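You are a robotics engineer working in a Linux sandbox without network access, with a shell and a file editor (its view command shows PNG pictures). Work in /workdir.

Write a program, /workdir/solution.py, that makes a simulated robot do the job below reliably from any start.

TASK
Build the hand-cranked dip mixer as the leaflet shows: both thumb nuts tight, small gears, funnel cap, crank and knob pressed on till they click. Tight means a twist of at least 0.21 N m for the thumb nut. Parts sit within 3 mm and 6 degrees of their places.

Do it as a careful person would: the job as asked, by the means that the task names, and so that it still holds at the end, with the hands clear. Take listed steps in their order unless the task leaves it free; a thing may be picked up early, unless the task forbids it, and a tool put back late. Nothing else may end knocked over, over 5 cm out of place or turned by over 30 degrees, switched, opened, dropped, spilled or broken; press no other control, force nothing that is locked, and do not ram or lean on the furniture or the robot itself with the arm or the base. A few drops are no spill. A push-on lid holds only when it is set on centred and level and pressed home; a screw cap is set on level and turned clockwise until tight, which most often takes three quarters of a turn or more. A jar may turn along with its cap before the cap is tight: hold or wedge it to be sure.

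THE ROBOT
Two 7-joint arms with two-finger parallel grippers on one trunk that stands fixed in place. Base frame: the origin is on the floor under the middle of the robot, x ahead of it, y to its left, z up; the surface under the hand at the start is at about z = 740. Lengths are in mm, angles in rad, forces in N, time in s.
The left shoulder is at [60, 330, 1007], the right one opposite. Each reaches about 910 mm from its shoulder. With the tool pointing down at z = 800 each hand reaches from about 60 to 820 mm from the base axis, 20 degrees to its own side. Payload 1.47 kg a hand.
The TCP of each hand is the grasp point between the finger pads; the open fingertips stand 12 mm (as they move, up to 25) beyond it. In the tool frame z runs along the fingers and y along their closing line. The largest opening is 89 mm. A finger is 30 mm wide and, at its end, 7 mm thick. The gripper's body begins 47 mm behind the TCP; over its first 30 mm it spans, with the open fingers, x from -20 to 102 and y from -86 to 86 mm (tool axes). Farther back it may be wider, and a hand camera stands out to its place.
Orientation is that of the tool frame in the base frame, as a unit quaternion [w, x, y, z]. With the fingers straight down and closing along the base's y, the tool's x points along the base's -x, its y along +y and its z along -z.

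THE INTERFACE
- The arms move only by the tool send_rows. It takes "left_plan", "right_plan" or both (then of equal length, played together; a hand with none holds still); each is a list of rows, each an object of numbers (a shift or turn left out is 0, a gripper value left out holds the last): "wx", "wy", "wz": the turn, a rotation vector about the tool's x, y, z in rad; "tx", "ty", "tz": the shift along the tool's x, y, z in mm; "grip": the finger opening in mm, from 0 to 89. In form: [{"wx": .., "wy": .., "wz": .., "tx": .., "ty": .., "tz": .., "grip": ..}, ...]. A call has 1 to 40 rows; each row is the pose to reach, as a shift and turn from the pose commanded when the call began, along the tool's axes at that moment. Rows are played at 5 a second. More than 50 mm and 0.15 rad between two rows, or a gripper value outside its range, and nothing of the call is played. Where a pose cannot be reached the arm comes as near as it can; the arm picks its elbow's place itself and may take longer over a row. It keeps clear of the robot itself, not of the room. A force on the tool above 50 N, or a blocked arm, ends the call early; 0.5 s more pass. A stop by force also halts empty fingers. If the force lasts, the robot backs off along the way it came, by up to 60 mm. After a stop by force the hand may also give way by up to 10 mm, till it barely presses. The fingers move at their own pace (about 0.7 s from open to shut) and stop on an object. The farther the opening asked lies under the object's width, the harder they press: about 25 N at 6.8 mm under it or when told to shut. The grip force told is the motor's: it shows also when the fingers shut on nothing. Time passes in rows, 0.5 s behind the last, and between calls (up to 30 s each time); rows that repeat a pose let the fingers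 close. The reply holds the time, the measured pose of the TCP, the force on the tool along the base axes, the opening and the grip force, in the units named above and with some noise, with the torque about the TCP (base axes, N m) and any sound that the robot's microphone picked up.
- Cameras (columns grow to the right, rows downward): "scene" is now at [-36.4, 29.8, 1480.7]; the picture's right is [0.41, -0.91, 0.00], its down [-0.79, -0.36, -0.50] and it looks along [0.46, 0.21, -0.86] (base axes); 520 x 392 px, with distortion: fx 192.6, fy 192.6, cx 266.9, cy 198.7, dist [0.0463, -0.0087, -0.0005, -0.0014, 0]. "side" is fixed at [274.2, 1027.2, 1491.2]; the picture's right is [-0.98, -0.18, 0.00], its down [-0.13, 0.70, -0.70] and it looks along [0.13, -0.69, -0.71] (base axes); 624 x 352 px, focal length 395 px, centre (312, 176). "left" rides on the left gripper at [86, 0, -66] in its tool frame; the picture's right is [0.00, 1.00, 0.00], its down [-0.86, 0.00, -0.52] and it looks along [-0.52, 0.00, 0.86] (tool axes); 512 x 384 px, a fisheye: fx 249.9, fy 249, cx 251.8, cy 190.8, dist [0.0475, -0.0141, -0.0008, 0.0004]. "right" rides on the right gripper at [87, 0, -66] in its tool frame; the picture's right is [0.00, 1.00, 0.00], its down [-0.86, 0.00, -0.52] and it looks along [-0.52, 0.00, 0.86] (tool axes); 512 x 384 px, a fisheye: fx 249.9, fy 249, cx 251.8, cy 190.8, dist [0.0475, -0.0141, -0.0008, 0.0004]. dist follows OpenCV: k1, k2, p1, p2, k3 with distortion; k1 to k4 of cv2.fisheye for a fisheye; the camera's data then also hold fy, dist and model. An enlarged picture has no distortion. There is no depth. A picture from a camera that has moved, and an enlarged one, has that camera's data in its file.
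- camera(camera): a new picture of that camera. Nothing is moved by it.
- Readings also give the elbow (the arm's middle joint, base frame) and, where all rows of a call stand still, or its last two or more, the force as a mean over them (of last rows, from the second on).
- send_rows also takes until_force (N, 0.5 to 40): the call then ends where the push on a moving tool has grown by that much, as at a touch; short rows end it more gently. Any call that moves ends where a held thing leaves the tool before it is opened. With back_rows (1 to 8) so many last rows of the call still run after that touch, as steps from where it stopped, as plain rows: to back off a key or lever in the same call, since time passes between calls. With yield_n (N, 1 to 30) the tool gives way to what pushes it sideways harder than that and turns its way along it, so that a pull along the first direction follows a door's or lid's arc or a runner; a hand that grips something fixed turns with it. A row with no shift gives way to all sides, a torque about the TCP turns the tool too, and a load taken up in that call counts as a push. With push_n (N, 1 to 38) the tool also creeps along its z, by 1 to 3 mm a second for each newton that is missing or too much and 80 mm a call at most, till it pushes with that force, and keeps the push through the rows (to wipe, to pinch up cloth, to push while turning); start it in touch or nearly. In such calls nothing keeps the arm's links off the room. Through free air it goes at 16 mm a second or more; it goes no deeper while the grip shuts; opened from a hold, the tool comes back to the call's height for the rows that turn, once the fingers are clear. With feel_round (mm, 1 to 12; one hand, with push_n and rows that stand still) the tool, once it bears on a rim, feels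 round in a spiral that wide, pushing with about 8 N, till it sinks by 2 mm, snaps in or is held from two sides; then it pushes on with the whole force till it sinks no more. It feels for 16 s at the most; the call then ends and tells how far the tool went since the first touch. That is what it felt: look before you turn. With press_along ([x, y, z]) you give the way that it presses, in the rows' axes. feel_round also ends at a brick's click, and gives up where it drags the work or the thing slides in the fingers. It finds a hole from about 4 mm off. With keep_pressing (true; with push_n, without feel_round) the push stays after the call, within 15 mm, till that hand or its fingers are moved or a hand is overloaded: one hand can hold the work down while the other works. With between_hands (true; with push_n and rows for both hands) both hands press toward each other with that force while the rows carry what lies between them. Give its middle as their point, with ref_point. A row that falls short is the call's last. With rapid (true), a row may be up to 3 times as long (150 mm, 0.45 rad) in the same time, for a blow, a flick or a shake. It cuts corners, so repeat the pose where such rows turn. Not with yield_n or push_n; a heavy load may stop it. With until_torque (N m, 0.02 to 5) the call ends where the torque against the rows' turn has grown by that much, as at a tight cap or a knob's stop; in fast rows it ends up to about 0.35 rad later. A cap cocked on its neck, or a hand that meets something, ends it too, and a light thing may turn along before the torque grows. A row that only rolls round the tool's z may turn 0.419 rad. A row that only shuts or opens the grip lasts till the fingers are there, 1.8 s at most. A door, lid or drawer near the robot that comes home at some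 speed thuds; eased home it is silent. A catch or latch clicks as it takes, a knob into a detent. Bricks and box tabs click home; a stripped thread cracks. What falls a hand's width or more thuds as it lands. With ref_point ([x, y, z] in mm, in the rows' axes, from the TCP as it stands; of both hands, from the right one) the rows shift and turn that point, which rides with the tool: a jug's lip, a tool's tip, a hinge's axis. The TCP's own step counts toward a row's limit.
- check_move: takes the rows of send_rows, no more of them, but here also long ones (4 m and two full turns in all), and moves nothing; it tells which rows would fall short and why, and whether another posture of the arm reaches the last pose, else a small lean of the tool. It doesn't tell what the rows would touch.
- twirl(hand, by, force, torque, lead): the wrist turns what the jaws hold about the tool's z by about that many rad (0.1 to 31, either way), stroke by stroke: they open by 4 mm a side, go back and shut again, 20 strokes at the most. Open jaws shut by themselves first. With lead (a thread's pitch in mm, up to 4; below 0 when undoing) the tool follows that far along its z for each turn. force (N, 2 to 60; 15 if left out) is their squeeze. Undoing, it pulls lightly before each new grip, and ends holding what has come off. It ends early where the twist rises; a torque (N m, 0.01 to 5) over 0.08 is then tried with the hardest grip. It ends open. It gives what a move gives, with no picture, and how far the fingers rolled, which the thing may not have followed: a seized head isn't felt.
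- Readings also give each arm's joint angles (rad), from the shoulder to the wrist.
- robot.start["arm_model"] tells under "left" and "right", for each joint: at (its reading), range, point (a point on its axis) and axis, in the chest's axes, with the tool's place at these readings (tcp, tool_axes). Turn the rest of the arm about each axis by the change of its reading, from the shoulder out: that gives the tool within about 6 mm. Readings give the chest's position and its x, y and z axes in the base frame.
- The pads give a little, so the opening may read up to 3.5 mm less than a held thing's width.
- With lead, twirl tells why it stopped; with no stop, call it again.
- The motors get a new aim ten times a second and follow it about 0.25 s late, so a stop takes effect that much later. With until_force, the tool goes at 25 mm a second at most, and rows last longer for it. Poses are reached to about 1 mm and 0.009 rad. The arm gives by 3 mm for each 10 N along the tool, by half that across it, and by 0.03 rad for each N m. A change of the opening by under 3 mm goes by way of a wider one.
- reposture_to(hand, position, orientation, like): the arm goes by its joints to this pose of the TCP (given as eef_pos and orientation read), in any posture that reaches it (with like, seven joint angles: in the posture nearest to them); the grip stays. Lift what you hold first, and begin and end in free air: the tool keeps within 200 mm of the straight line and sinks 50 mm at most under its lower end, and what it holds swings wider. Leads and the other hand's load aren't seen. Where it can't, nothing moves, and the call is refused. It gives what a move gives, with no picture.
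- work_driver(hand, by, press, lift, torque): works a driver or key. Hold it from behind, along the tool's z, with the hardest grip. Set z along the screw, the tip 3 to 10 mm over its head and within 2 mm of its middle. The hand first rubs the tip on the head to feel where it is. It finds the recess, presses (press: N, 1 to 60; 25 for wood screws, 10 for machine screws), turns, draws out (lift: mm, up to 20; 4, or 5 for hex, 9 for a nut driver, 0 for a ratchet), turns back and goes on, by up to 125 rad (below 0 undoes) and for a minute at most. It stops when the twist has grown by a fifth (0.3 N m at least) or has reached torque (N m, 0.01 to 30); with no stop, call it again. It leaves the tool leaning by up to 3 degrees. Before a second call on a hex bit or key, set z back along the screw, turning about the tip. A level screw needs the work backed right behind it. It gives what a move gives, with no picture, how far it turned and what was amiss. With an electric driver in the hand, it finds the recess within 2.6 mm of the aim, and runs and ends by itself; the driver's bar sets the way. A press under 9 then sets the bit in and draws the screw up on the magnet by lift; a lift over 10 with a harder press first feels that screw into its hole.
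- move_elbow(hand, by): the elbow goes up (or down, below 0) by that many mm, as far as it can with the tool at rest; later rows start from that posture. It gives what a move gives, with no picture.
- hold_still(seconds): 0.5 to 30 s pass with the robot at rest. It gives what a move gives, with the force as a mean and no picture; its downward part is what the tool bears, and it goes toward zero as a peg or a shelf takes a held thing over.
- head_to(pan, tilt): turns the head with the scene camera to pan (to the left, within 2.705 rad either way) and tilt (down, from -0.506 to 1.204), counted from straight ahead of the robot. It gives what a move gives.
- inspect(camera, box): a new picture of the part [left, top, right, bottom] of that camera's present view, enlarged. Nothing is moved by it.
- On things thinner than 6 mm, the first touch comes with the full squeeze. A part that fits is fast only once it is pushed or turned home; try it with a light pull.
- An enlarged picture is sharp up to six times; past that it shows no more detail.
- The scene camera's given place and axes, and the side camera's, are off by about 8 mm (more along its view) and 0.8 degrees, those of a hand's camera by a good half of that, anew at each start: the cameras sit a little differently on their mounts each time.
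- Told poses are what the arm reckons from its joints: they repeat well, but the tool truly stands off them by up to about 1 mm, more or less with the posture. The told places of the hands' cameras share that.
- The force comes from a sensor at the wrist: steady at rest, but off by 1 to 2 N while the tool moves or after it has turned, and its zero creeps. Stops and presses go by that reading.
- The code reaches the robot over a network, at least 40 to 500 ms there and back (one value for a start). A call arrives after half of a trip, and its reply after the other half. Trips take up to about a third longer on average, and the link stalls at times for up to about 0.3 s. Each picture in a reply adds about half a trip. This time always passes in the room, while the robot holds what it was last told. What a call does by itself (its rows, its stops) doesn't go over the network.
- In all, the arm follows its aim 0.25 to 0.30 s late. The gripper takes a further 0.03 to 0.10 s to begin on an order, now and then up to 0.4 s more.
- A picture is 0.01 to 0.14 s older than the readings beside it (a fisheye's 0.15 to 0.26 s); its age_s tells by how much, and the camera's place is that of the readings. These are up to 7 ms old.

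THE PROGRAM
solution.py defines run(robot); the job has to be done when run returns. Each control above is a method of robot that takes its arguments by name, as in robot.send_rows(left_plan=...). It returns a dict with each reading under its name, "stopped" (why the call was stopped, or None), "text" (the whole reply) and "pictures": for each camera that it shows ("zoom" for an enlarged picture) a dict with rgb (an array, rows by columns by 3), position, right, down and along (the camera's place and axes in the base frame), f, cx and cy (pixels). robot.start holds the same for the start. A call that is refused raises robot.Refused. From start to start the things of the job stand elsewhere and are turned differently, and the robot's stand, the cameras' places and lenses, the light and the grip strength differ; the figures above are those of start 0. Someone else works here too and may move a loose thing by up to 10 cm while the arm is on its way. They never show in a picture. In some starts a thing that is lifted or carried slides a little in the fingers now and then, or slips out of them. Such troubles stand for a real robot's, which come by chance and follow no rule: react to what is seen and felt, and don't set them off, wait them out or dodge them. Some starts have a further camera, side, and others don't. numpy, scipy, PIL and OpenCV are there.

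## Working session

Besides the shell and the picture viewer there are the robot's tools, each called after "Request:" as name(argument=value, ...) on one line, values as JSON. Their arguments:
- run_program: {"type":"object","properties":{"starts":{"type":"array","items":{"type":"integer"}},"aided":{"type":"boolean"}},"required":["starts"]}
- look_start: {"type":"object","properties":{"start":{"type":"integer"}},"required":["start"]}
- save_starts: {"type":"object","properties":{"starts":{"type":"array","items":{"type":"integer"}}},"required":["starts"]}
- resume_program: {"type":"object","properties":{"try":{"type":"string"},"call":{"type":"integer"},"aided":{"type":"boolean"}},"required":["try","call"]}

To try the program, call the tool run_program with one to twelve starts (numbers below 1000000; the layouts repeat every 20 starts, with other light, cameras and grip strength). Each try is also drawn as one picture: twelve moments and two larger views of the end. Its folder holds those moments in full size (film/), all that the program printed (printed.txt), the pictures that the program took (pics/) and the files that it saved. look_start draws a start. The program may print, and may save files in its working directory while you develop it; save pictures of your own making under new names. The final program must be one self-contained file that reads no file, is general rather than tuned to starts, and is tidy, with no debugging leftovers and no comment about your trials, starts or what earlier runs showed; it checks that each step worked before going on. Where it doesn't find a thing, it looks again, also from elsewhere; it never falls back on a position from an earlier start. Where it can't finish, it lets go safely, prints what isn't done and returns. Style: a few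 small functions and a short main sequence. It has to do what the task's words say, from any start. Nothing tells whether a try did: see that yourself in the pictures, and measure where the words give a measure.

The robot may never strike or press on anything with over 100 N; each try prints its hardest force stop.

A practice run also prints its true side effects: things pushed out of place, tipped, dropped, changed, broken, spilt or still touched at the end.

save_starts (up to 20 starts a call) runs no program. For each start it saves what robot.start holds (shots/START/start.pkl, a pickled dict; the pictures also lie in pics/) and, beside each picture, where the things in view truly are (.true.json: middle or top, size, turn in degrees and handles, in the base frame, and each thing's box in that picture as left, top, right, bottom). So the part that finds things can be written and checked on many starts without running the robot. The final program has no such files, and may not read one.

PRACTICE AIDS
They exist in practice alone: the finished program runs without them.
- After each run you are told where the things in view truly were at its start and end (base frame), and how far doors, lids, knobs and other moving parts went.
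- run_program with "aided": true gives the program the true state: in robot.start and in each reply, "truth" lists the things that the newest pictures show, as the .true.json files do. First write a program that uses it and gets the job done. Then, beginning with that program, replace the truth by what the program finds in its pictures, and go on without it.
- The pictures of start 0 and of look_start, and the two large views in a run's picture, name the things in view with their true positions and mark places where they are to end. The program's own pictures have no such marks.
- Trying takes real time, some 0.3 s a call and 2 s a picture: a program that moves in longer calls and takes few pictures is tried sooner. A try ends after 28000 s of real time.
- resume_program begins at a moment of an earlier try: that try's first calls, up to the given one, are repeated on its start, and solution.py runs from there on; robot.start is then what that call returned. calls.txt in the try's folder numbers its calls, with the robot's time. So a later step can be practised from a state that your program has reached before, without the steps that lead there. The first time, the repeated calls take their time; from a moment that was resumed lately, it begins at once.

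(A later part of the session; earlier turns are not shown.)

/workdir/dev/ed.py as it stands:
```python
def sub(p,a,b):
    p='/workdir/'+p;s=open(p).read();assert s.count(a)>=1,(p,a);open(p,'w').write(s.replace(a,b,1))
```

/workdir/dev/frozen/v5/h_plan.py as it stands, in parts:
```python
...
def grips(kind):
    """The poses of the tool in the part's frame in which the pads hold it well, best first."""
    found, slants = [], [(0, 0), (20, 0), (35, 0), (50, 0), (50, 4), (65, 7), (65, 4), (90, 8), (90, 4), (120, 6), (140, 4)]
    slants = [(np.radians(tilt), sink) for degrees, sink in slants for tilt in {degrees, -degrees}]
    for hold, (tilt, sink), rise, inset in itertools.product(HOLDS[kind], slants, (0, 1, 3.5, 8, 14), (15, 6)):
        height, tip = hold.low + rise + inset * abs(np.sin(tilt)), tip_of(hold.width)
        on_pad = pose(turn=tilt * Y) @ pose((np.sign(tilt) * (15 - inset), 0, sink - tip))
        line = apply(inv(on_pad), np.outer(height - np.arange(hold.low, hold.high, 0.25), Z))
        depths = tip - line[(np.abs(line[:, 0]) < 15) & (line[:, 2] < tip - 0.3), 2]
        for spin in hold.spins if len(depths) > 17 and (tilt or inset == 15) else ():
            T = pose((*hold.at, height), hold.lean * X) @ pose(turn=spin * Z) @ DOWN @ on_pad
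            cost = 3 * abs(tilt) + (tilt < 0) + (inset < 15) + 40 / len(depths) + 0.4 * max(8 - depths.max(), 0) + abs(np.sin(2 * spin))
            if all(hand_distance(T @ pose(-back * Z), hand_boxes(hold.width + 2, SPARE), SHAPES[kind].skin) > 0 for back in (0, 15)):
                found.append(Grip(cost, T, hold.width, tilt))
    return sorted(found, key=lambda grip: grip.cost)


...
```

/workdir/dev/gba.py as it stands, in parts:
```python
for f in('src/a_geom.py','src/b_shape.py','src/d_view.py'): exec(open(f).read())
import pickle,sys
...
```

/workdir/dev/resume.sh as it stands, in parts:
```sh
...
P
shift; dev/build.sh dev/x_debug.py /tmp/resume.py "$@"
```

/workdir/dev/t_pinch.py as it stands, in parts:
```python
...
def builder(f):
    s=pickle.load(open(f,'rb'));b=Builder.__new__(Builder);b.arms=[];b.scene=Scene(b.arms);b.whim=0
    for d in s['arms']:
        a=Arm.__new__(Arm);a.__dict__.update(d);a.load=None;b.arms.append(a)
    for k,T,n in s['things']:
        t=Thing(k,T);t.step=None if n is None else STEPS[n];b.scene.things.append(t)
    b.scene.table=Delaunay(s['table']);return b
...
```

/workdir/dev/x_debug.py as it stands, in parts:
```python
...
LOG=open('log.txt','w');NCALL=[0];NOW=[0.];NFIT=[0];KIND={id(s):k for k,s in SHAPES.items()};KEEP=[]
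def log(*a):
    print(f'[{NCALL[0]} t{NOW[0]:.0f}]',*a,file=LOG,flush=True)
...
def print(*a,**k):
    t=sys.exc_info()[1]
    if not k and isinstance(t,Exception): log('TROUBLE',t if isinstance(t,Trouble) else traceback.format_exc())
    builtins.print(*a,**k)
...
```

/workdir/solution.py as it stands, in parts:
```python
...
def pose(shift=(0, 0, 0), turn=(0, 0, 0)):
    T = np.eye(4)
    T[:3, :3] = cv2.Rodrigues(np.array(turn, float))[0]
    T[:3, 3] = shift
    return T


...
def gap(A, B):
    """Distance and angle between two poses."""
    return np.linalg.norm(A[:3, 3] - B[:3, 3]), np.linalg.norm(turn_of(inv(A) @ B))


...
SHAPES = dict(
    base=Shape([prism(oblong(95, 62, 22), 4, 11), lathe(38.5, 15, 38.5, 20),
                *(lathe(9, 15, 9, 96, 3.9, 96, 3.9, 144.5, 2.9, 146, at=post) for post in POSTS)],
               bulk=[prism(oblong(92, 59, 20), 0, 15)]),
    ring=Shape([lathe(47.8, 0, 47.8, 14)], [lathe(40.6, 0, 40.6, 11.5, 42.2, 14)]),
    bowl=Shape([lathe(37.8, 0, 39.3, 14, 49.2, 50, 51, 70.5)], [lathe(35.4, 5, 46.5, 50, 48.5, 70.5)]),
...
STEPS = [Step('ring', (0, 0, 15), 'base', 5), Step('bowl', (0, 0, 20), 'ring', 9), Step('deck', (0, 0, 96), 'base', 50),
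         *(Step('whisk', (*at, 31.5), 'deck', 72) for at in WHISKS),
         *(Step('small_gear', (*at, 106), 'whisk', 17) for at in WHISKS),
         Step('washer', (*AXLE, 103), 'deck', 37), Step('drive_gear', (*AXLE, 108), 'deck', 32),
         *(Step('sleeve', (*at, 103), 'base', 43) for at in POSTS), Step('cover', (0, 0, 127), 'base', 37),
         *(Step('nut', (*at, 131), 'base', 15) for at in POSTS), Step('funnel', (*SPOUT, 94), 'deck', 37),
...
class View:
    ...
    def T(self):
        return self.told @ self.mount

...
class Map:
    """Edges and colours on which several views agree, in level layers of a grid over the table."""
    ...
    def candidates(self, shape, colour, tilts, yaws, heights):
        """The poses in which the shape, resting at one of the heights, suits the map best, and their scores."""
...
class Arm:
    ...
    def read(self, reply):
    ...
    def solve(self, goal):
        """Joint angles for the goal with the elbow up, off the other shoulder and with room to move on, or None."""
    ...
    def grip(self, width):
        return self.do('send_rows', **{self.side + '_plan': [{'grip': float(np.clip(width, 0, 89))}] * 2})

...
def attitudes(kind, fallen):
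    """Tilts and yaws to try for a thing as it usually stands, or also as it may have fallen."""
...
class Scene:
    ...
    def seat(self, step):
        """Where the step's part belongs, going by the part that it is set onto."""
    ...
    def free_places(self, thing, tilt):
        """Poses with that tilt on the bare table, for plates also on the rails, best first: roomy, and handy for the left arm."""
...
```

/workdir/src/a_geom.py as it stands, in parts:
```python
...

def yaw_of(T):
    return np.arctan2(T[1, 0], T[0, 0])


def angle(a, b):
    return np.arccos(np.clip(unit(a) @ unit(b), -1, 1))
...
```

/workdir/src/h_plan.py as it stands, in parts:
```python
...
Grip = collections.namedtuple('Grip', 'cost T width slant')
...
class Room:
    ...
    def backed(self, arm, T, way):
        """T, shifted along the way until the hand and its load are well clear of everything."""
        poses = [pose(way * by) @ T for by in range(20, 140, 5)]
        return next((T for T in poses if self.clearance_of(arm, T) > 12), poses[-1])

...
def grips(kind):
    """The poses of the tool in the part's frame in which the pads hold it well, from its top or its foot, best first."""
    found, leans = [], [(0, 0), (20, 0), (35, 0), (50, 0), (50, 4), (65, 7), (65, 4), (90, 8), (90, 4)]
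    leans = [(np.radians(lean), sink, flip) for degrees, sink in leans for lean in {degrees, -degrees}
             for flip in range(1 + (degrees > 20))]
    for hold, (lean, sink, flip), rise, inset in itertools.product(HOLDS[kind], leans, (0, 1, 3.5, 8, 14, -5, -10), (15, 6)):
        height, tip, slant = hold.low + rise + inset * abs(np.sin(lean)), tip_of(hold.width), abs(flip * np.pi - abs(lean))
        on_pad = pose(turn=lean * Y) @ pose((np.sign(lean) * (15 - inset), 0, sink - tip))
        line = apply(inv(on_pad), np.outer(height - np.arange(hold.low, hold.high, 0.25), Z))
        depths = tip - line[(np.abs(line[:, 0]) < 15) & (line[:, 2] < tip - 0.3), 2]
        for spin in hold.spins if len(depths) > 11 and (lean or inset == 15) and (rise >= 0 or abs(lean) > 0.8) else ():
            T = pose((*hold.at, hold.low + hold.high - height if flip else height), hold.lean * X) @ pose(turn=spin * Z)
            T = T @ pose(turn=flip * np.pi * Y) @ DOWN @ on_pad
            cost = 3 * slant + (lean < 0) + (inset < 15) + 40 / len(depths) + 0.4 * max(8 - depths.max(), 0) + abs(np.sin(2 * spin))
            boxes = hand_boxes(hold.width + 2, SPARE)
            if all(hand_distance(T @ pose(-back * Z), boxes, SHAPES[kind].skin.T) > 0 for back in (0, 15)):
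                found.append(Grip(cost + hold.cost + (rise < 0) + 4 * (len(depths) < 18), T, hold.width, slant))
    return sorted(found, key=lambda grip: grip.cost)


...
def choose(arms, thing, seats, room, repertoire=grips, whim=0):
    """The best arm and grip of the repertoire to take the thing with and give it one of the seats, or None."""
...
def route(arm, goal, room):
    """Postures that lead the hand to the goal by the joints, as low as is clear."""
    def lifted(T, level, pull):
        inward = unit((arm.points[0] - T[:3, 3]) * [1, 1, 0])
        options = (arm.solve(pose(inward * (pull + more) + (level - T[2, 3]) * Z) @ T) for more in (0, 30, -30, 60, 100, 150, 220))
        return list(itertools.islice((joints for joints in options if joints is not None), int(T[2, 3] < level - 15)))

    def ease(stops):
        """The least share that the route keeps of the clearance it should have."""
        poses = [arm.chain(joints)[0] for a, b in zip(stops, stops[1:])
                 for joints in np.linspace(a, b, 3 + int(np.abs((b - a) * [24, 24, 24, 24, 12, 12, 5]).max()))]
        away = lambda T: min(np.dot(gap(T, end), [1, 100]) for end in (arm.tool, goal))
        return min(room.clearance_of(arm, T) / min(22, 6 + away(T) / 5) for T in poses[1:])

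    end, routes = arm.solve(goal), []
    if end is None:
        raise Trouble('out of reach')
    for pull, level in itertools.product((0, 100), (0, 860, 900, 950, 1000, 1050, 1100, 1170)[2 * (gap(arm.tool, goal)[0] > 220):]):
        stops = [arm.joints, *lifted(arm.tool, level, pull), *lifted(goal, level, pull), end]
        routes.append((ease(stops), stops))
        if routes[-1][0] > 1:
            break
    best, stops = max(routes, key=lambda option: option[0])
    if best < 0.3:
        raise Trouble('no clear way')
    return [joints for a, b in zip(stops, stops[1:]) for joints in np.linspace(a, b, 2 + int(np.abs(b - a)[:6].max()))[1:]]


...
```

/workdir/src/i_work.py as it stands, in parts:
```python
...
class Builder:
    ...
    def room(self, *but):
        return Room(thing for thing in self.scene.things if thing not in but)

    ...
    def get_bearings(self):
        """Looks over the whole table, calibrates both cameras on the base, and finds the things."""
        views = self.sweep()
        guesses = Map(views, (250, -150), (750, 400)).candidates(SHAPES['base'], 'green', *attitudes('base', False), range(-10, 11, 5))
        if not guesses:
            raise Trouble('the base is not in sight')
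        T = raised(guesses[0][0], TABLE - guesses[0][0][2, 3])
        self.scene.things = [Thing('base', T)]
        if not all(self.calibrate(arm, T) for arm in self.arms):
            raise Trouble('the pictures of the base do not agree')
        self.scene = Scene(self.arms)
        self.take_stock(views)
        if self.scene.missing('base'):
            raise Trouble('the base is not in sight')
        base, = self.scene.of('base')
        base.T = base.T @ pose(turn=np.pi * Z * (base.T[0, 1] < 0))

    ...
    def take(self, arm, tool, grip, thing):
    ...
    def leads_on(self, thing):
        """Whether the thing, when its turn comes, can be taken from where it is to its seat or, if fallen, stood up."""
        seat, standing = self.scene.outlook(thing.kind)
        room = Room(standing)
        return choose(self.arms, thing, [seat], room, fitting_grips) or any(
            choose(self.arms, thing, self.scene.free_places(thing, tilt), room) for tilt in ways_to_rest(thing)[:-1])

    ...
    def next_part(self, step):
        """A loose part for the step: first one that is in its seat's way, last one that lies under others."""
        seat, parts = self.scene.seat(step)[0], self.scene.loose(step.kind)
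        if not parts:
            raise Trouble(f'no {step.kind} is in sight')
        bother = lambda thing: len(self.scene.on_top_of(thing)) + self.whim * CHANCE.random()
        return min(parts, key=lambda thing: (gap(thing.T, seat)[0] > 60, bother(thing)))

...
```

```bash
cd /workdir; export OMP_NUM_THREADS=1 OPENBLAS_NUM_THREADS=1; python3 - <<'E'
exec(open('/workdir/dev/ed.py').read())
sub('src/h_plan.py',"""            cost = 3 * slant + (lean < 0) + (inset < 15) + 40 / len(depths) + 0.4 * max(8 - depths.max(), 0) + abs(np.sin(2 * spin))
""","""            cost = 3 * slant + (lean < 0) + (inset < 15) + (rise < 0) + abs(np.sin(2 * spin)) + hold.cost
            cost += 40 / len(depths) + 4 * (len(depths) < 18) + 0.4 * max(8 - depths.max(), 0)
""")
sub('src/h_plan.py',"Grip(cost + hold.cost + (rise < 0) + 4 * (len(depths) < 18), T,","Grip(cost, T,")
sub('src/h_plan.py',"""        options = (arm.solve(pose(inward * (pull + more) + (level - T[2, 3]) * Z) @ T) for more in (0, 30, -30, 60, 100, 150, 220))
""","""        options = (arm.solve(pose(inward * (pull + more) + (level - T[2, 3]) * Z) @ T)
                   for more in (0, 30, -30, 60, 100, 150, 220))
""")
sub('src/h_plan.py',"""    for pull, level in itertools.product((0, 100), (0, 860, 900, 950, 1000, 1050, 1100, 1170)[2 * (gap(arm.tool, goal)[0] > 220):]):
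""","""    levels = (0, 860, 900, 950, 1000, 1050, 1100, 1170)[2 * (gap(arm.tool, goal)[0] > 220):]
    for pull, level in itertools.product((0, 100), levels):
""")
sub('src/i_work.py',"""        guesses = Map(views, (250, -150), (750, 400)).candidates(SHAPES['base'], 'green', *attitudes('base', False), range(-10, 11, 5))
""","""        chart = Map(views, (250, -150), (750, 400))
        guesses = chart.candidates(SHAPES['base'], 'green', *attitudes('base', False), range(-10, 11, 5))
        del chart
""".replace("        del chart\n",""))
E
dev/build.sh; cat > /tmp/c.py <<'E'
exec(open('/workdir/dev/t_pinch.py').read().split("if __name__")[0])
# smoke test of the usual path's planning on saved states
for run in ('021_start130','021_start137'):
  for f in sorted(glob.glob(f'/workdir/runs/{run}/state*.pkl'))[::3]:
    b=builder(f);n=int(f.split('state')[1][:2]);step=STEPS[n];th=b.next_part(step)
    p=choose(b.arms,th,[b.scene.seat(step)[0]],b.room(th),fitting_grips);r=None
    if p:
        a=p.arm;a.width=p.grip.width+9;tool=p.take@p.grip.T;r=len(route(a,b.room().backed(a,tool,-tool[:3,2]),b.room()))
    print(n,step.kind,p and round(p.cost,1),r,len(b.scene.free_places(th,0)),bool(b.leads_on(th)),b.time)
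E
python3 /tmp/c.py; python3 - <<'E'
import ast,builtins
src=open('/workdir/solution.py').read();t=ast.parse(src)
names={n.id for n in ast.walk(t) if isinstance(n,ast.Name) and isinstance(n.ctx,ast.Load)}
defs={n.id for n in ast.walk(t) if isinstance(n,ast.Name) and not isinstance(n.ctx,ast.Load)}|{n.name for n in ast.walk(t) if isinstance(n,(ast.FunctionDef,ast.ClassDef,ast.ExceptHandler))}|{n.arg for n in ast.walk(t) if isinstance(n,ast.arg)}|{(a.asname or a.name) for n in ast.walk(t) if isinstance(n,(ast.Import,ast.ImportFrom)) for a in n.names}
print('undefined',names-defs-set(dir(builtins)))
attrs={n.attr for n in ast.walk(t) if isinstance(n,ast.Attribute)}
print('unused',{n.name for n in ast.walk(t) if isinstance(n,(ast.FunctionDef,ast.ClassDef))}-names-attrs)
E
```

```text
1623 solution.py
0 ring 4.5 3 2 True 242.3
3 whisk 2.5 2 3 True 546.3
6 small_gear 4.3 2 4 True 762.1
9 sleeve 2.6 3 4 True 964.4
12 nut None None 5 False 1188.8
15 cap 4.0 1 4 True 1796.3
0 ring 4.4 2 4 True 182.8
3 whisk 2.0 2 4 True 413.7
6 small_gear 4.0 3 5 True 615.3
9 sleeve 2.7 3 3 True 817.6
12 nut 3.3 2 5 True 1020.3
15 cap 4.4 2 4 True 1503.3
undefined set()
unused {'run', 'yaw_of', '__init__'}
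```

```bash
cd /workdir; W=150 dev/lg.sh 021_start130 12 12 | grep -E "choose|CALL|DONE|update" | head -20; python3 - <<'E'
exec(open('/workdir/dev/ed.py').read())
d='''def yaw_of(T):
    return np.arctan2(T[1, 0], T[0, 0])


'''
sub('src/a_geom.py',d,'')
sub('dev/x_debug.py',"def log(*a):",d+"def log(*a):")
E
dev/build.sh; mkdir -p dev/frozen/v8; cp src/*.py dev/frozen/v8/
```

```text
[735] choose nut 0.4s None
[735] CALL set_aside nut
[735] choose nut 2.8s right cost 8.7 tilt 35 w 29 G [6.58 1.76 33.86]
[735] choose nut 0.7s left cost 3.0 tilt 0 w 29 G [-0. -0. 33.22]
[735] choose nut 3.0s right cost 8.7 tilt 35 w 29 G [6.58 1.76 33.86]
[745] choose nut 2.1s right cost 8.8 tilt 35 w 29 G [6.58 1.76 33.86]
[757] CALL set_down right
[768] CALL scan [470.83 200.41 749.59]
[788] update 5 1s missing [] new []
[788] CALL scan [203.34 -385.95 748.9]
[805] update 5 2s missing [] new []
[805] choose nut 0.5s right cost 3.1 tilt 0 w 29 G [-0. -0. 33.22]
[813] choose nut 0.3s right cost 3.1 tilt 0 w 29 G [-0. -0. 33.22]
[847] DONE 12 nut off [0.01 -0.03 0.74] tilt 0.0 yaw 6.0
1619 solution.py
```

Request:
run_program(starts=[158,145,142,143,144,146,147,149,151,152,154,156])

```text
start 158: the program ran to its end; ended at 1858 s after 1243 calls; force stops 0; side effects: none; picture: runs/024_start158/film.png
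truly, at the start (base frame, mm): mixer base middle [578.0, 205.0, 813.0], turned 13.0 degrees; bowl ring middle [496.0, 439.0, 747.0], turned -91.0 degrees; dip bowl middle [647.0, 390.0, 775.0], turned -80.0 degrees; gear deck middle [435.0, 448.0, 775.0], turned 88.0 degrees; mixer whisk middle [558.0, 11.0, 760.0], turned -111.0 degrees; mixer whisk middle [629.0, 74.0, 785.0], turned -8.0 degrees; thrust washer middle [535.0, 53.0, 761.0], turned -90.0 degrees; drive gear middle [470.0, -123.0, 778.0], turned 161.0 degrees; spacer sleeve middle [372.0, -35.0, 752.0], turned 121.0 degrees; spacer sleeve middle [366.0, 225.0, 752.0], turned 66.0 degrees; gear cover middle [709.0, 567.0, 763.0], turned -5.0 degrees; feed funnel middle [626.0, -155.0, 811.0], turned -95.0 degrees; small gear middle [372.0, 46.0, 749.0], turned -41.0 degrees; small gear middle [343.0, -192.0, 749.0], turned 86.0 degrees; thumb nut middle [407.0, -261.0, 748.0], turned 38.0 degrees; thumb nut middle [539.0, -32.0, 758.0], turned 94.0 degrees
truly, at the end (base frame, mm): mixer base middle [578.0, 205.0, 813.0], turned 13.0 degrees; bowl ring middle [577.0, 205.0, 763.0], turned -119.0 degrees; dip bowl middle [577.0, 205.0, 796.0], turned -112.0 degrees; gear deck middle [579.0, 202.0, 858.0], turned -167.0 degrees; mixer whisk middle [560.0, 212.0, 817.0], turned 53.0 degrees; mixer whisk middle [594.0, 220.0, 817.0], turned 8.0 degrees; thrust washer middle [585.0, 177.0, 846.0], turned 86.0 degrees; drive gear middle [585.0, 176.0, 876.0], turned -171.0 degrees; spacer sleeve middle [648.0, 221.0, 855.0], turned 134.0 degrees; spacer sleeve middle [508.0, 190.0, 855.0], turned 78.0 degrees; gear cover middle [579.0, 202.0, 878.0], turned -167.0 degrees; feed funnel middle [571.0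, 241.0, 865.0], turned -111.0 degrees; small gear middle [594.0, 219.0, 856.0], turned -54.0 degrees; small gear middle [559.0, 212.0, 856.0], turned 145.0 degrees; thumb nut middle [648.0, 221.0, 880.0], turned 63.0 degrees; thumb nut middle [507.0, 189.0, 880.0], turned 94.0 degrees
681 s: the washer cannot be built in as it is held
945 s: the sleeve does not sit as it should
1561 s: the cap is not where it was
The mixer is built.

start 145: the program ran to its end; ended at 1655 s after 974 calls; force stops 0; side effects: none; picture: runs/024_start145/film.png
truly, at the start (base frame, mm): mixer base middle [445.0, 170.0, 813.0], turned -90.0 degrees; bowl ring middle [294.0, 112.0, 747.0], turned -21.0 degrees; dip bowl middle [527.0, 344.0, 775.0], turned -92.0 degrees; gear deck middle [341.0, 404.0, 774.0], turned -171.0 degrees; mixer whisk middle [517.0, 40.0, 785.0], turned -85.0 degrees; mixer whisk middle [632.0, -112.0, 785.0], turned 121.0 degrees; thrust washer middle [435.0, 3.0, 761.0], turned -90.0 degrees; drive gear middle [426.0, -237.0, 778.0], turned 11.0 degrees; spacer sleeve middle [603.0, 165.0, 752.0], turned -59.0 degrees; spacer sleeve middle [353.0, 275.0, 752.0], turned 171.0 degrees; gear cover middle [588.0, 525.0, 765.0], turned 49.0 degrees; feed funnel middle [532.0, -183.0, 811.0], turned -89.0 degrees; small gear middle [260.0, -22.0, 749.0], turned -39.0 degrees; small gear middle [609.0, 9.0, 749.0], turned -149.0 degrees; thumb nut middle [434.0, -54.0, 758.0], turned 178.0 degrees; thumb nut middle [425.0, -105.0, 758.0], turned -99.0 degrees
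truly, at the end (base frame, mm): mixer base middle [445.0, 170.0, 813.0], turned -90.0 degrees; bowl ring middle [445.0, 170.0, 763.0], turned -10.0 degrees; dip bowl middle [445.0, 170.0, 796.0], turned 176.0 degrees; gear deck middle [449.0, 170.0, 858.0], turned -90.0 degrees; mixer whisk middle [434.0, 187.0, 817.0], turned -73.0 degrees; mixer whisk middle [436.0, 153.0, 817.0], turned -164.0 degrees; thrust washer middle [476.0, 170.0, 846.0], turned -104.0 degrees; drive gear middle [476.0, 170.0, 876.0], turned 39.0 degrees; spacer sleeve middle [446.0, 98.0, 855.0], turned -59.0 degrees; spacer sleeve middle [445.0, 242.0, 855.0], turned 21.0 degrees; gear cover middle [449.0, 170.0, 878.0], turned -90.0 degrees; feed funnel middle [409.0, 169.0, 865.0], turned -89.0 degrees; small gear middle [435.0, 187.0, 856.0], turned -12.0 degrees; small gear middle [435.0, 153.0, 856.0], turned -149.0 degrees; thumb nut middle [445.0, 98.0, 880.0], turned -101.0 degrees; thumb nut middle [445.0, 242.0, 880.0], turned -70.0 degrees
1150 s: the nut does not sit as it should
The mixer is built.

start 142: the program ran to its end; ended at 1630 s after 902 calls; force stops 0; side effects: none; picture: runs/024_start142/film.png
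truly, at the start (base frame, mm): mixer base middle [493.0, 225.0, 813.0], turned 86.0 degrees; bowl ring middle [437.0, 425.0, 747.0], turned -87.0 degrees; dip bowl middle [637.0, 421.0, 775.0], turned -85.0 degrees; gear deck middle [519.0, 604.0, 776.0], turned 93.0 degrees; mixer whisk middle [688.0, 45.0, 785.0], turned -171.0 degrees; mixer whisk middle [602.0, 66.0, 792.0], turned -92.0 degrees; thrust washer middle [535.0, 53.0, 761.0], turned -90.0 degrees; drive gear middle [534.0, -29.0, 778.0], turned -59.0 degrees; spacer sleeve middle [369.0, 153.0, 752.0], turned 137.0 degrees; spacer sleeve middle [696.0, 197.0, 752.0], turned -160.0 degrees; gear cover middle [691.0, 597.0, 765.0], turned -93.0 degrees; feed funnel middle [635.0, -130.0, 811.0], turned -90.0 degrees; small gear middle [371.0, -39.0, 749.0], turned 140.0 degrees; small gear middle [613.0, 153.0, 749.0], turned -81.0 degrees; thumb nut middle [382.0, 307.0, 748.0], turned 26.0 degrees; thumb nut middle [415.0, 47.0, 758.0], turned 125.0 degrees
truly, at the end (base frame, mm): mixer base middle [493.0, 225.0, 813.0], turned 86.0 degrees; bowl ring middle [493.0, 225.0, 763.0], turned -169.0 degrees; dip bowl middle [494.0, 225.0, 796.0], turned -150.0 degrees; gear deck middle [497.0, 224.0, 858.0], turned -94.0 degrees; mixer whisk middle [481.0, 207.0, 817.0], turned -100.0 degrees; mixer whisk middle [485.0, 244.0, 817.0], turned -60.0 degrees; thrust washer middle [524.0, 222.0, 846.0], turned -79.0 degrees; drive gear middle [524.0, 222.0, 876.0], turned -19.0 degrees; spacer sleeve middle [498.0, 298.0, 855.0], turned -76.0 degrees; spacer sleeve middle [488.0, 153.0, 855.0], turned -119.0 degrees; gear cover middle [498.0, 224.0, 878.0], turned -94.0 degrees; feed funnel middle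 [457.0, 228.0, 865.0], turned -63.0 degrees; small gear middle [481.0, 208.0, 856.0], turned 135.0 degrees; small gear middle [485.0, 243.0, 856.0], turned -78.0 degrees; thumb nut middle [498.0, 297.0, 880.0], turned -16.0 degrees; thumb nut middle [488.0, 153.0, 880.0], turned 106.0 degrees
The mixer is built.

start 143: the program ran to its end; ended at 1632 s after 966 calls; force stops 0; side effects: none; picture: runs/024_start143/film.png
truly, at the start (base frame, mm): mixer base middle [507.0, 111.0, 813.0], turned -85.0 degrees; bowl ring middle [441.0, 343.0, 747.0], turned -93.0 degrees; dip bowl middle [559.0, 308.0, 775.0], turned -91.0 degrees; gear deck middle [415.0, 457.0, 775.0], turned -9.0 degrees; mixer whisk middle [308.0, -197.0, 785.0], turned -81.0 degrees; mixer whisk middle [614.0, 116.0, 785.0], turned 156.0 degrees; thrust washer middle [485.0, -47.0, 761.0], turned -90.0 degrees; drive gear middle [351.0, -365.0, 768.0], turned -170.0 degrees; spacer sleeve middle [390.0, 138.0, 752.0], turned -50.0 degrees; spacer sleeve middle [315.0, -115.0, 750.0], turned 2.0 degrees; gear cover middle [609.0, 490.0, 765.0], turned -93.0 degrees; feed funnel middle [574.0, -196.0, 811.0], turned -92.0 degrees; small gear middle [327.0, 178.0, 757.0], turned 56.0 degrees; small gear middle [472.0, -240.0, 759.0], turned -151.0 degrees; thumb nut middle [680.0, -145.0, 748.0], turned -147.0 degrees; thumb nut middle [392.0, 67.0, 748.0], turned 118.0 degrees
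truly, at the end (base frame, mm): mixer base middle [507.0, 111.0, 813.0], turned -85.0 degrees; bowl ring middle [507.0, 111.0, 763.0], turned -156.0 degrees; dip bowl middle [507.0, 110.0, 796.0], turned -161.0 degrees; gear deck middle [510.0, 112.0, 858.0], turned -85.0 degrees; mixer whisk middle [494.0, 127.0, 817.0], turned -65.0 degrees; mixer whisk middle [498.0, 92.0, 817.0], turned 84.0 degrees; thrust washer middle [536.0, 114.0, 846.0], turned -25.0 degrees; drive gear middle [537.0, 114.0, 876.0], turned -151.0 degrees; spacer sleeve middle [500.0, 183.0, 855.0], turned 75.0 degrees; spacer sleeve middle [513.0, 39.0, 855.0], turned 126.0 degrees; gear cover middle [511.0, 111.0, 878.0], turned -85.0 degrees; feed funnel middle [471.0, 109.0, 865.0], turned -10.0 degrees; small gear middle [498.0, 92.0, 856.0], turned -75.0 degrees; small gear middle [494.0, 127.0, 856.0], turned -90.0 degrees; thumb nut middle [513.0, 39.0, 880.0], turned -35.0 degrees; thumb nut middle [500.0, 182.0, 880.0], turned -95.0 degrees
The mixer is built.

start 144: the program ran to its end; ended at 1593 s after 1001 calls; force stops 0; side effects: none; picture: runs/024_start144/film.png
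truly, at the start (base frame, mm): mixer base middle [404.0, 203.0, 813.0], turned -84.0 degrees; bowl ring middle [304.0, 436.0, 747.0], turned -1.0 degrees; dip bowl middle [438.0, 412.0, 775.0], turned -81.0 degrees; gear deck middle [227.0, 544.0, 776.0], turned -112.0 degrees; mixer whisk middle [617.0, -75.0, 785.0], turned -176.0 degrees; mixer whisk middle [472.0, -210.0, 785.0], turned 98.0 degrees; thrust washer middle [385.0, 53.0, 761.0], turned -90.0 degrees; drive gear middle [247.0, -255.0, 768.0], turned -161.0 degrees; spacer sleeve middle [505.0, 99.0, 752.0], turned 114.0 degrees; spacer sleeve middle [228.0, 54.0, 752.0], turned -104.0 degrees; gear cover middle [530.0, 605.0, 762.0], turned 37.0 degrees; feed funnel middle [485.0, -130.0, 811.0], turned -90.0 degrees; small gear middle [240.0, 233.0, 761.0], turned -51.0 degrees; small gear middle [294.0, -170.0, 759.0], turned 50.0 degrees; thumb nut middle [223.0, 147.0, 748.0], turned 159.0 degrees; thumb nut middle [384.0, -169.0, 758.0], turned -47.0 degrees
truly, at the end (base frame, mm): mixer base middle [404.0, 203.0, 813.0], turned -83.0 degrees; bowl ring middle [404.0, 204.0, 763.0], turned -88.0 degrees; dip bowl middle [405.0, 205.0, 796.0], turned -166.0 degrees; gear deck middle [407.0, 202.0, 858.0], turned -83.0 degrees; mixer whisk middle [396.0, 183.0, 817.0], turned -116.0 degrees; mixer whisk middle [391.0, 217.0, 817.0], turned 135.0 degrees; thrust washer middle [434.0, 205.0, 846.0], turned 22.0 degrees; drive gear middle [434.0, 205.0, 876.0], turned -39.0 degrees; spacer sleeve middle [411.0, 131.0, 855.0], turned 140.0 degrees; spacer sleeve middle [395.0, 275.0, 855.0], turned -111.0 degrees; gear cover middle [408.0, 203.0, 878.0], turned -84.0 degrees; feed funnel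 middle [368.0, 199.0, 865.0], turned -55.0 degrees; small gear middle [396.0, 183.0, 856.0], turned 5.0 degrees; small gear middle [390.0, 218.0, 856.0], turned 102.0 degrees; thumb nut middle [412.0, 131.0, 880.0], turned 146.0 degrees; thumb nut middle [395.0, 275.0, 880.0], turned -32.0 degrees
572 s: the washer cannot be built in as it is held
The mixer is built.

start 146: the program ran to its end; ended at 1714 s after 1086 calls; force stops 0; side effects: none; picture: runs/024_start146/film.png
truly, at the start (base frame, mm): mixer base middle [532.0, 66.0, 813.0], turned -91.0 degrees; bowl ring middle [415.0, 230.0, 747.0], turned -89.0 degrees; dip bowl middle [532.0, 242.0, 775.0], turned -92.0 degrees; gear deck middle [483.0, 410.0, 775.0], turned -167.0 degrees; mixer whisk middle [632.0, -176.0, 785.0], turned 37.0 degrees; mixer whisk middle [403.0, 5.0, 785.0], turned -63.0 degrees; thrust washer middle [486.0, -119.0, 761.0], turned -99.0 degrees; drive gear middle [624.0, -368.0, 768.0], turned -115.0 degrees; spacer sleeve middle [319.0, 74.0, 752.0], turned 12.0 degrees; spacer sleeve middle [418.0, -313.0, 762.0], turned -54.0 degrees; gear cover middle [725.0, 434.0, 765.0], turned -5.0 degrees; feed funnel middle [581.0, -268.0, 811.0], turned -91.0 degrees; small gear middle [350.0, 143.0, 749.0], turned 130.0 degrees; small gear middle [339.0, -24.0, 749.0], turned 152.0 degrees; thumb nut middle [397.0, -169.0, 758.0], turned 98.0 degrees; thumb nut middle [399.0, -99.0, 758.0], turned 109.0 degrees
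truly, at the end (base frame, mm): mixer base middle [531.0, 66.0, 813.0], turned -91.0 degrees; bowl ring middle [531.0, 66.0, 763.0], turned -94.0 degrees; dip bowl middle [531.0, 66.0, 796.0], turned -168.0 degrees; gear deck middle [535.0, 66.0, 858.0], turned -91.0 degrees; mixer whisk middle [521.0, 84.0, 817.0], turned 77.0 degrees; mixer whisk middle [521.0, 49.0, 817.0], turned -19.0 degrees; thrust washer middle [561.0, 66.0, 846.0], turned -56.0 degrees; drive gear middle [561.0, 66.0, 876.0], turned -72.0 degrees; spacer sleeve middle [530.0, -6.0, 855.0], turned -4.0 degrees; spacer sleeve middle [533.0, 138.0, 855.0], turned -15.0 degrees; gear cover middle [536.0, 66.0, 878.0], turned -91.0 degrees; feed funnel middle [495.0, 67.0, 865.0], turned -76.0 degrees; small gear middle [520.0, 84.0, 856.0], turned 111.0 degrees; small gear middle [521.0, 49.0, 856.0], turned 137.0 degrees; thumb nut middle [533.0, 138.0, 880.0], turned -157.0 degrees; thumb nut middle [530.0, -6.0, 880.0], turned 112.0 degrees
198 s: the ring is not where it was
367 s: the deck has slipped out of the fingers
406 s: the deck has slipped out of the fingers
The mixer is built.

start 147: the program ran to its end; ended at 2173 s after 1115 calls; force stops 0; side effects: none; picture: runs/024_start147/film.png
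truly, at the start (base frame, mm): mixer base middle [447.0, 111.0, 813.0], turned 78.0 degrees; bowl ring middle [291.0, 300.0, 747.0], turned -84.0 degrees; dip bowl middle [502.0, 298.0, 775.0], turned -94.0 degrees; gear deck middle [236.0, 258.0, 774.0], turned -93.0 degrees; mixer whisk middle [204.0, 69.0, 785.0], turned -128.0 degrees; mixer whisk middle [644.0, -159.0, 785.0], turned 84.0 degrees; thrust washer middle [385.0, -47.0, 761.0], turned -90.0 degrees; drive gear middle [346.0, -131.0, 778.0], turned -53.0 degrees; spacer sleeve middle [410.0, -271.0, 762.0], turned -103.0 degrees; spacer sleeve middle [230.0, -352.0, 752.0], turned 162.0 degrees; gear cover middle [459.0, 464.0, 762.0], turned -7.0 degrees; feed funnel middle [485.0, -230.0, 811.0], turned -90.0 degrees; small gear middle [324.0, -342.0, 749.0], turned -178.0 degrees; small gear middle [618.0, -104.0, 749.0], turned -177.0 degrees; thumb nut middle [311.0, 53.0, 748.0], turned -112.0 degrees; thumb nut middle [200.0, -219.0, 748.0], turned -34.0 degrees
truly, at the end (base frame, mm): mixer base middle [447.0, 111.0, 813.0], turned 78.0 degrees; bowl ring middle [447.0, 111.0, 763.0], turned -87.0 degrees; dip bowl middle [448.0, 112.0, 796.0], turned 180.0 degrees; gear deck middle [452.0, 109.0, 858.0], turned -102.0 degrees; mixer whisk middle [435.0, 95.0, 817.0], turned -123.0 degrees; mixer whisk middle [441.0, 129.0, 817.0], turned 118.0 degrees; thrust washer middle [478.0, 104.0, 846.0], turned -71.0 degrees; drive gear middle [478.0, 104.0, 876.0], turned -20.0 degrees; spacer sleeve middle [432.0, 40.0, 855.0], turned -54.0 degrees; spacer sleeve middle [461.0, 182.0, 855.0], turned -13.0 degrees; gear cover middle [452.0, 111.0, 878.0], turned -102.0 degrees; feed funnel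 middle [412.0, 118.0, 865.0], turned -102.0 degrees; small gear middle [441.0, 129.0, 856.0], turned -130.0 degrees; small gear middle [435.0, 94.0, 856.0], turned -24.0 degrees; thumb nut middle [462.0, 182.0, 880.0], turned -22.0 degrees; thumb nut middle [432.0, 41.0, 880.0], turned 68.0 degrees
The mixer is built.

start 149: the program ran to its end; ended at 1585 s after 983 calls; force stops 0; side effects: none; picture: runs/024_start149/film.png
truly, at the start (base frame, mm): mixer base middle [400.0, 173.0, 813.0], turned -95.0 degrees; bowl ring middle [259.0, 286.0, 747.0], turned -2.0 degrees; dip bowl middle [470.0, 342.0, 775.0], turned -90.0 degrees; gear deck middle [261.0, 558.0, 776.0], turned 89.0 degrees; mixer whisk middle [188.0, -134.0, 785.0], turned 144.0 degrees; mixer whisk middle [235.0, 180.0, 785.0], turned -163.0 degrees; thrust washer middle [385.0, 3.0, 761.0], turned -90.0 degrees; drive gear middle [333.0, -255.0, 776.0], turned -90.0 degrees; spacer sleeve middle [400.0, -172.0, 762.0], turned 147.0 degrees; spacer sleeve middle [294.0, 126.0, 752.0], turned 117.0 degrees; gear cover middle [518.0, 522.0, 765.0], turned 155.0 degrees; feed funnel middle [488.0, -196.0, 811.0], turned -92.0 degrees; small gear middle [630.0, -94.0, 749.0], turned 179.0 degrees; small gear middle [695.0, -128.0, 749.0], turned 131.0 degrees; thumb nut middle [403.0, -244.0, 758.0], turned -120.0 degrees; thumb nut middle [197.0, -216.0, 748.0], turned -99.0 degrees
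truly, at the end (base frame, mm): mixer base middle [400.0, 173.0, 813.0], turned -94.0 degrees; bowl ring middle [401.0, 173.0, 763.0], turned 5.0 degrees; dip bowl middle [401.0, 172.0, 796.0], turned 177.0 degrees; gear deck middle [404.0, 172.0, 858.0], turned -94.0 degrees; mixer whisk middle [392.0, 191.0, 817.0], turned 140.0 degrees; mixer whisk middle [389.0, 155.0, 817.0], turned -32.0 degrees; thrust washer middle [430.0, 171.0, 846.0], turned -124.0 degrees; drive gear middle [430.0, 170.0, 876.0], turned -119.0 degrees; spacer sleeve middle [395.0, 100.0, 855.0], turned -172.0 degrees; spacer sleeve middle [405.0, 245.0, 855.0], turned -67.0 degrees; gear cover middle [405.0, 173.0, 878.0], turned -94.0 degrees; feed funnel middle [364.0, 176.0, 865.0], turned -96.0 degrees; small gear middle [389.0, 156.0, 856.0], turned 114.0 degrees; small gear middle [392.0, 191.0, 856.0], turned -173.0 degrees; thumb nut middle [406.0, 244.0, 880.0], turned -41.0 degrees; thumb nut middle [395.0, 101.0, 880.0], turned -168.0 degrees
The mixer is built.

start 151: the program ran to its end; ended at 2218 s after 1330 calls; force stops 0; side effects: none; picture: runs/024_start151/film.png
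truly, at the start (base frame, mm): mixer base middle [494.0, 152.0, 813.0], turned -85.0 degrees; bowl ring middle [394.0, 368.0, 747.0], turned -96.0 degrees; dip bowl middle [551.0, 351.0, 775.0], turned -86.0 degrees; gear deck middle [390.0, 449.0, 776.0], turned 99.0 degrees; mixer whisk middle [563.0, -272.0, 785.0], turned 86.0 degrees; mixer whisk middle [362.0, -319.0, 785.0], turned -103.0 degrees; thrust washer middle [485.0, 3.0, 761.0], turned -90.0 degrees; drive gear middle [305.0, 1.0, 768.0], turned -44.0 degrees; spacer sleeve middle [307.0, 235.0, 752.0], turned -57.0 degrees; spacer sleeve middle [313.0, -209.0, 752.0], turned 99.0 degrees; gear cover middle [553.0, 518.0, 765.0], turned -84.0 degrees; feed funnel middle [622.0, -156.0, 811.0], turned -112.0 degrees; small gear middle [380.0, 257.0, 749.0], turned -33.0 degrees; small gear middle [370.0, 113.0, 749.0], turned -111.0 degrees; thumb nut middle [426.0, -18.0, 758.0], turned -169.0 degrees; thumb nut middle [513.0, -55.0, 758.0], turned 139.0 degrees
truly, at the end (base frame, mm): mixer base middle [494.0, 152.0, 813.0], turned -85.0 degrees; bowl ring middle [494.0, 151.0, 763.0], turned -175.0 degrees; dip bowl middle [494.0, 150.0, 796.0], turned -157.0 degrees; gear deck middle [499.0, 152.0, 858.0], turned -85.0 degrees; mixer whisk middle [485.0, 133.0, 817.0], turned 170.0 degrees; mixer whisk middle [484.0, 168.0, 817.0], turned -50.0 degrees; thrust washer middle [525.0, 155.0, 846.0], turned -25.0 degrees; drive gear middle [525.0, 154.0, 876.0], turned -11.0 degrees; spacer sleeve middle [500.0, 81.0, 855.0], turned -69.0 degrees; spacer sleeve middle [489.0, 223.0, 855.0], turned -167.0 degrees; gear cover middle [499.0, 152.0, 878.0], turned -86.0 degrees; feed funnel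 middle [459.0, 148.0, 865.0], turned -101.0 degrees; small gear middle [484.0, 168.0, 856.0], turned -102.0 degrees; small gear middle [485.0, 133.0, 856.0], turned -107.0 degrees; thumb nut middle [500.0, 80.0, 880.0], turned 174.0 degrees; thumb nut middle [489.0, 224.0, 880.0], turned 172.0 degrees
177 s: the pictures of the base do not agree
635 s: the ring cannot be built in as it is held
2015 s: the crank cannot be built in as it is held
The mixer is built.

start 152: the program ran to its end; ended at 1871 s after 1014 calls; force stops 0; side effects: none; picture: runs/024_start152/film.png
truly, at the start (base frame, mm): mixer base middle [445.0, 220.0, 813.0], turned -90.0 degrees; bowl ring middle [348.0, 389.0, 747.0], turned -75.0 degrees; dip bowl middle [502.0, 391.0, 775.0], turned -99.0 degrees; gear deck middle [405.0, 547.0, 776.0], turned -164.0 degrees; mixer whisk middle [581.0, -46.0, 785.0], turned 18.0 degrees; mixer whisk middle [536.0, -218.0, 785.0], turned -9.0 degrees; thrust washer middle [435.0, 53.0, 761.0], turned -90.0 degrees; drive gear middle [320.0, 139.0, 768.0], turned 156.0 degrees; spacer sleeve middle [310.0, -246.0, 752.0], turned 50.0 degrees; spacer sleeve middle [351.0, -247.0, 752.0], turned -174.0 degrees; gear cover middle [627.0, 563.0, 765.0], turned -12.0 degrees; feed funnel middle [535.0, -130.0, 811.0], turned -90.0 degrees; small gear middle [256.0, -97.0, 749.0], turned -119.0 degrees; small gear middle [338.0, 255.0, 749.0], turned -164.0 degrees; thumb nut middle [455.0, -243.0, 748.0], turned -142.0 degrees; thumb nut middle [325.0, -79.0, 758.0], turned -93.0 degrees
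truly, at the end (base frame, mm): mixer base middle [445.0, 220.0, 813.0], turned -90.0 degrees; bowl ring middle [445.0, 220.0, 763.0], turned -163.0 degrees; dip bowl middle [444.0, 220.0, 796.0], turned 168.0 degrees; gear deck middle [449.0, 219.0, 858.0], turned -90.0 degrees; mixer whisk middle [435.0, 201.0, 817.0], turned 99.0 degrees; mixer whisk middle [436.0, 238.0, 817.0], turned 35.0 degrees; thrust washer middle [476.0, 220.0, 845.0], turned -91.0 degrees; drive gear middle [476.0, 220.0, 876.0], turned 172.0 degrees; spacer sleeve middle [446.0, 292.0, 855.0], turned 80.0 degrees; spacer sleeve middle [446.0, 148.0, 855.0], turned -133.0 degrees; gear cover middle [449.0, 221.0, 878.0], turned -90.0 degrees; feed funnel middle [409.0, 220.0, 865.0], turned -60.0 degrees; small gear middle [436.0, 237.0, 856.0], turned -86.0 degrees; small gear middle [435.0, 202.0, 856.0], turned 83.0 degrees; thumb nut middle [445.0, 292.0, 880.0], turned -130.0 degrees; thumb nut middle [445.0, 148.0, 880.0], turned -71.0 degrees
347 s: the ring has slipped out of the fingers
The mixer is built.

start 154: the program ran to its end; ended at 1646 s after 1035 calls; force stops 0; side effects: none; picture: runs/024_start154/film.png
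truly, at the start (base frame, mm): mixer base middle [524.0, 207.0, 813.0], turned -95.0 degrees; bowl ring middle [374.0, 398.0, 747.0], turned -8.0 degrees; dip bowl middle [595.0, 392.0, 775.0], turned -91.0 degrees; gear deck middle [392.0, 454.0, 776.0], turned 12.0 degrees; mixer whisk middle [698.0, -162.0, 785.0], turned 127.0 degrees; mixer whisk middle [670.0, 117.0, 785.0], turned -120.0 degrees; thrust washer middle [485.0, 53.0, 761.0], turned -90.0 degrees; drive gear middle [360.0, -110.0, 778.0], turned -31.0 degrees; spacer sleeve middle [302.0, 186.0, 763.0], turned 142.0 degrees; spacer sleeve middle [428.0, -233.0, 752.0], turned -22.0 degrees; gear cover middle [576.0, 554.0, 765.0], turned -92.0 degrees; feed funnel middle [585.0, -130.0, 811.0], turned -90.0 degrees; small gear middle [407.0, 277.0, 749.0], turned 118.0 degrees; small gear middle [497.0, -241.0, 749.0], turned 43.0 degrees; thumb nut middle [701.0, -77.0, 748.0], turned -62.0 degrees; thumb nut middle [324.0, 104.0, 748.0], turned -28.0 degrees
truly, at the end (base frame, mm): mixer base middle [524.0, 207.0, 813.0], turned -95.0 degrees; bowl ring middle [524.0, 207.0, 763.0], turned -100.0 degrees; dip bowl middle [524.0, 207.0, 796.0], turned 175.0 degrees; gear deck middle [528.0, 207.0, 858.0], turned -95.0 degrees; mixer whisk middle [512.0, 191.0, 817.0], turned 155.0 degrees; mixer whisk middle [515.0, 227.0, 817.0], turned -85.0 degrees; thrust washer middle [554.0, 205.0, 846.0], turned -21.0 degrees; drive gear middle [554.0, 204.0, 876.0], turned 8.0 degrees; spacer sleeve middle [518.0, 136.0, 855.0], turned 123.0 degrees; spacer sleeve middle [531.0, 279.0, 855.0], turned 33.0 degrees; gear cover middle [529.0, 207.0, 878.0], turned -95.0 degrees; feed funnel middle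 [488.0, 211.0, 865.0], turned -64.0 degrees; small gear middle [515.0, 227.0, 856.0], turned -100.0 degrees; small gear middle [512.0, 192.0, 856.0], turned 147.0 degrees; thumb nut middle [518.0, 135.0, 880.0], turned -45.0 degrees; thumb nut middle [531.0, 279.0, 880.0], turned -46.0 degrees
The mixer is built.

start 156: the program ran to its end; ended at 1599 s after 989 calls; force stops 0; side effects: none; picture: runs/024_start156/film.png
truly, at the start (base frame, mm): mixer base middle [398.0, 98.0, 813.0], turned -90.0 degrees; bowl ring middle [257.0, 61.0, 747.0], turned -73.0 degrees; dip bowl middle [484.0, 288.0, 775.0], turned -93.0 degrees; gear deck middle [236.0, 419.0, 776.0], turned 67.0 degrees; mixer whisk middle [573.0, -304.0, 785.0], turned -173.0 degrees; mixer whisk middle [542.0, -244.0, 785.0], turned 113.0 degrees; thrust washer middle [385.0, -47.0, 761.0], turned -90.0 degrees; drive gear middle [223.0, -162.0, 774.0], turned 50.0 degrees; spacer sleeve middle [309.0, -55.0, 762.0], turned -109.0 degrees; spacer sleeve middle [523.0, 80.0, 752.0], turned -165.0 degrees; gear cover middle [474.0, 473.0, 765.0], turned -129.0 degrees; feed funnel middle [471.0, -250.0, 811.0], turned -94.0 degrees; small gear middle [198.0, -47.0, 749.0], turned -173.0 degrees; small gear middle [283.0, 242.0, 761.0], turned 77.0 degrees; thumb nut middle [217.0, -329.0, 748.0], turned 22.0 degrees; thumb nut middle [447.0, -344.0, 748.0], turned 121.0 degrees
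truly, at the end (base frame, mm): mixer base middle [398.0, 98.0, 813.0], turned -90.0 degrees; bowl ring middle [399.0, 98.0, 763.0], turned -61.0 degrees; dip bowl middle [399.0, 99.0, 796.0], turned -167.0 degrees; gear deck middle [402.0, 98.0, 858.0], turned -90.0 degrees; mixer whisk middle [388.0, 116.0, 817.0], turned -111.0 degrees; mixer whisk middle [388.0, 80.0, 817.0], turned -157.0 degrees; thrust washer middle [429.0, 98.0, 846.0], turned -15.0 degrees; drive gear middle [429.0, 97.0, 876.0], turned -76.0 degrees; spacer sleeve middle [398.0, 170.0, 855.0], turned -80.0 degrees; spacer sleeve middle [398.0, 27.0, 855.0], turned 164.0 degrees; gear cover middle [402.0, 98.0, 878.0], turned -90.0 degrees; feed funnel middle [362.0, 98.0, 865.0], turned -108.0 degrees; small gear middle [387.0, 80.0, 856.0], turned -174.0 degrees; small gear middle [388.0, 116.0, 856.0], turned 63.0 degrees; thumb nut middle [398.0, 26.0, 880.0], turned -131.0 degrees; thumb nut middle [398.0, 170.0, 880.0], turned -130.0 degrees
The mixer is built.
```

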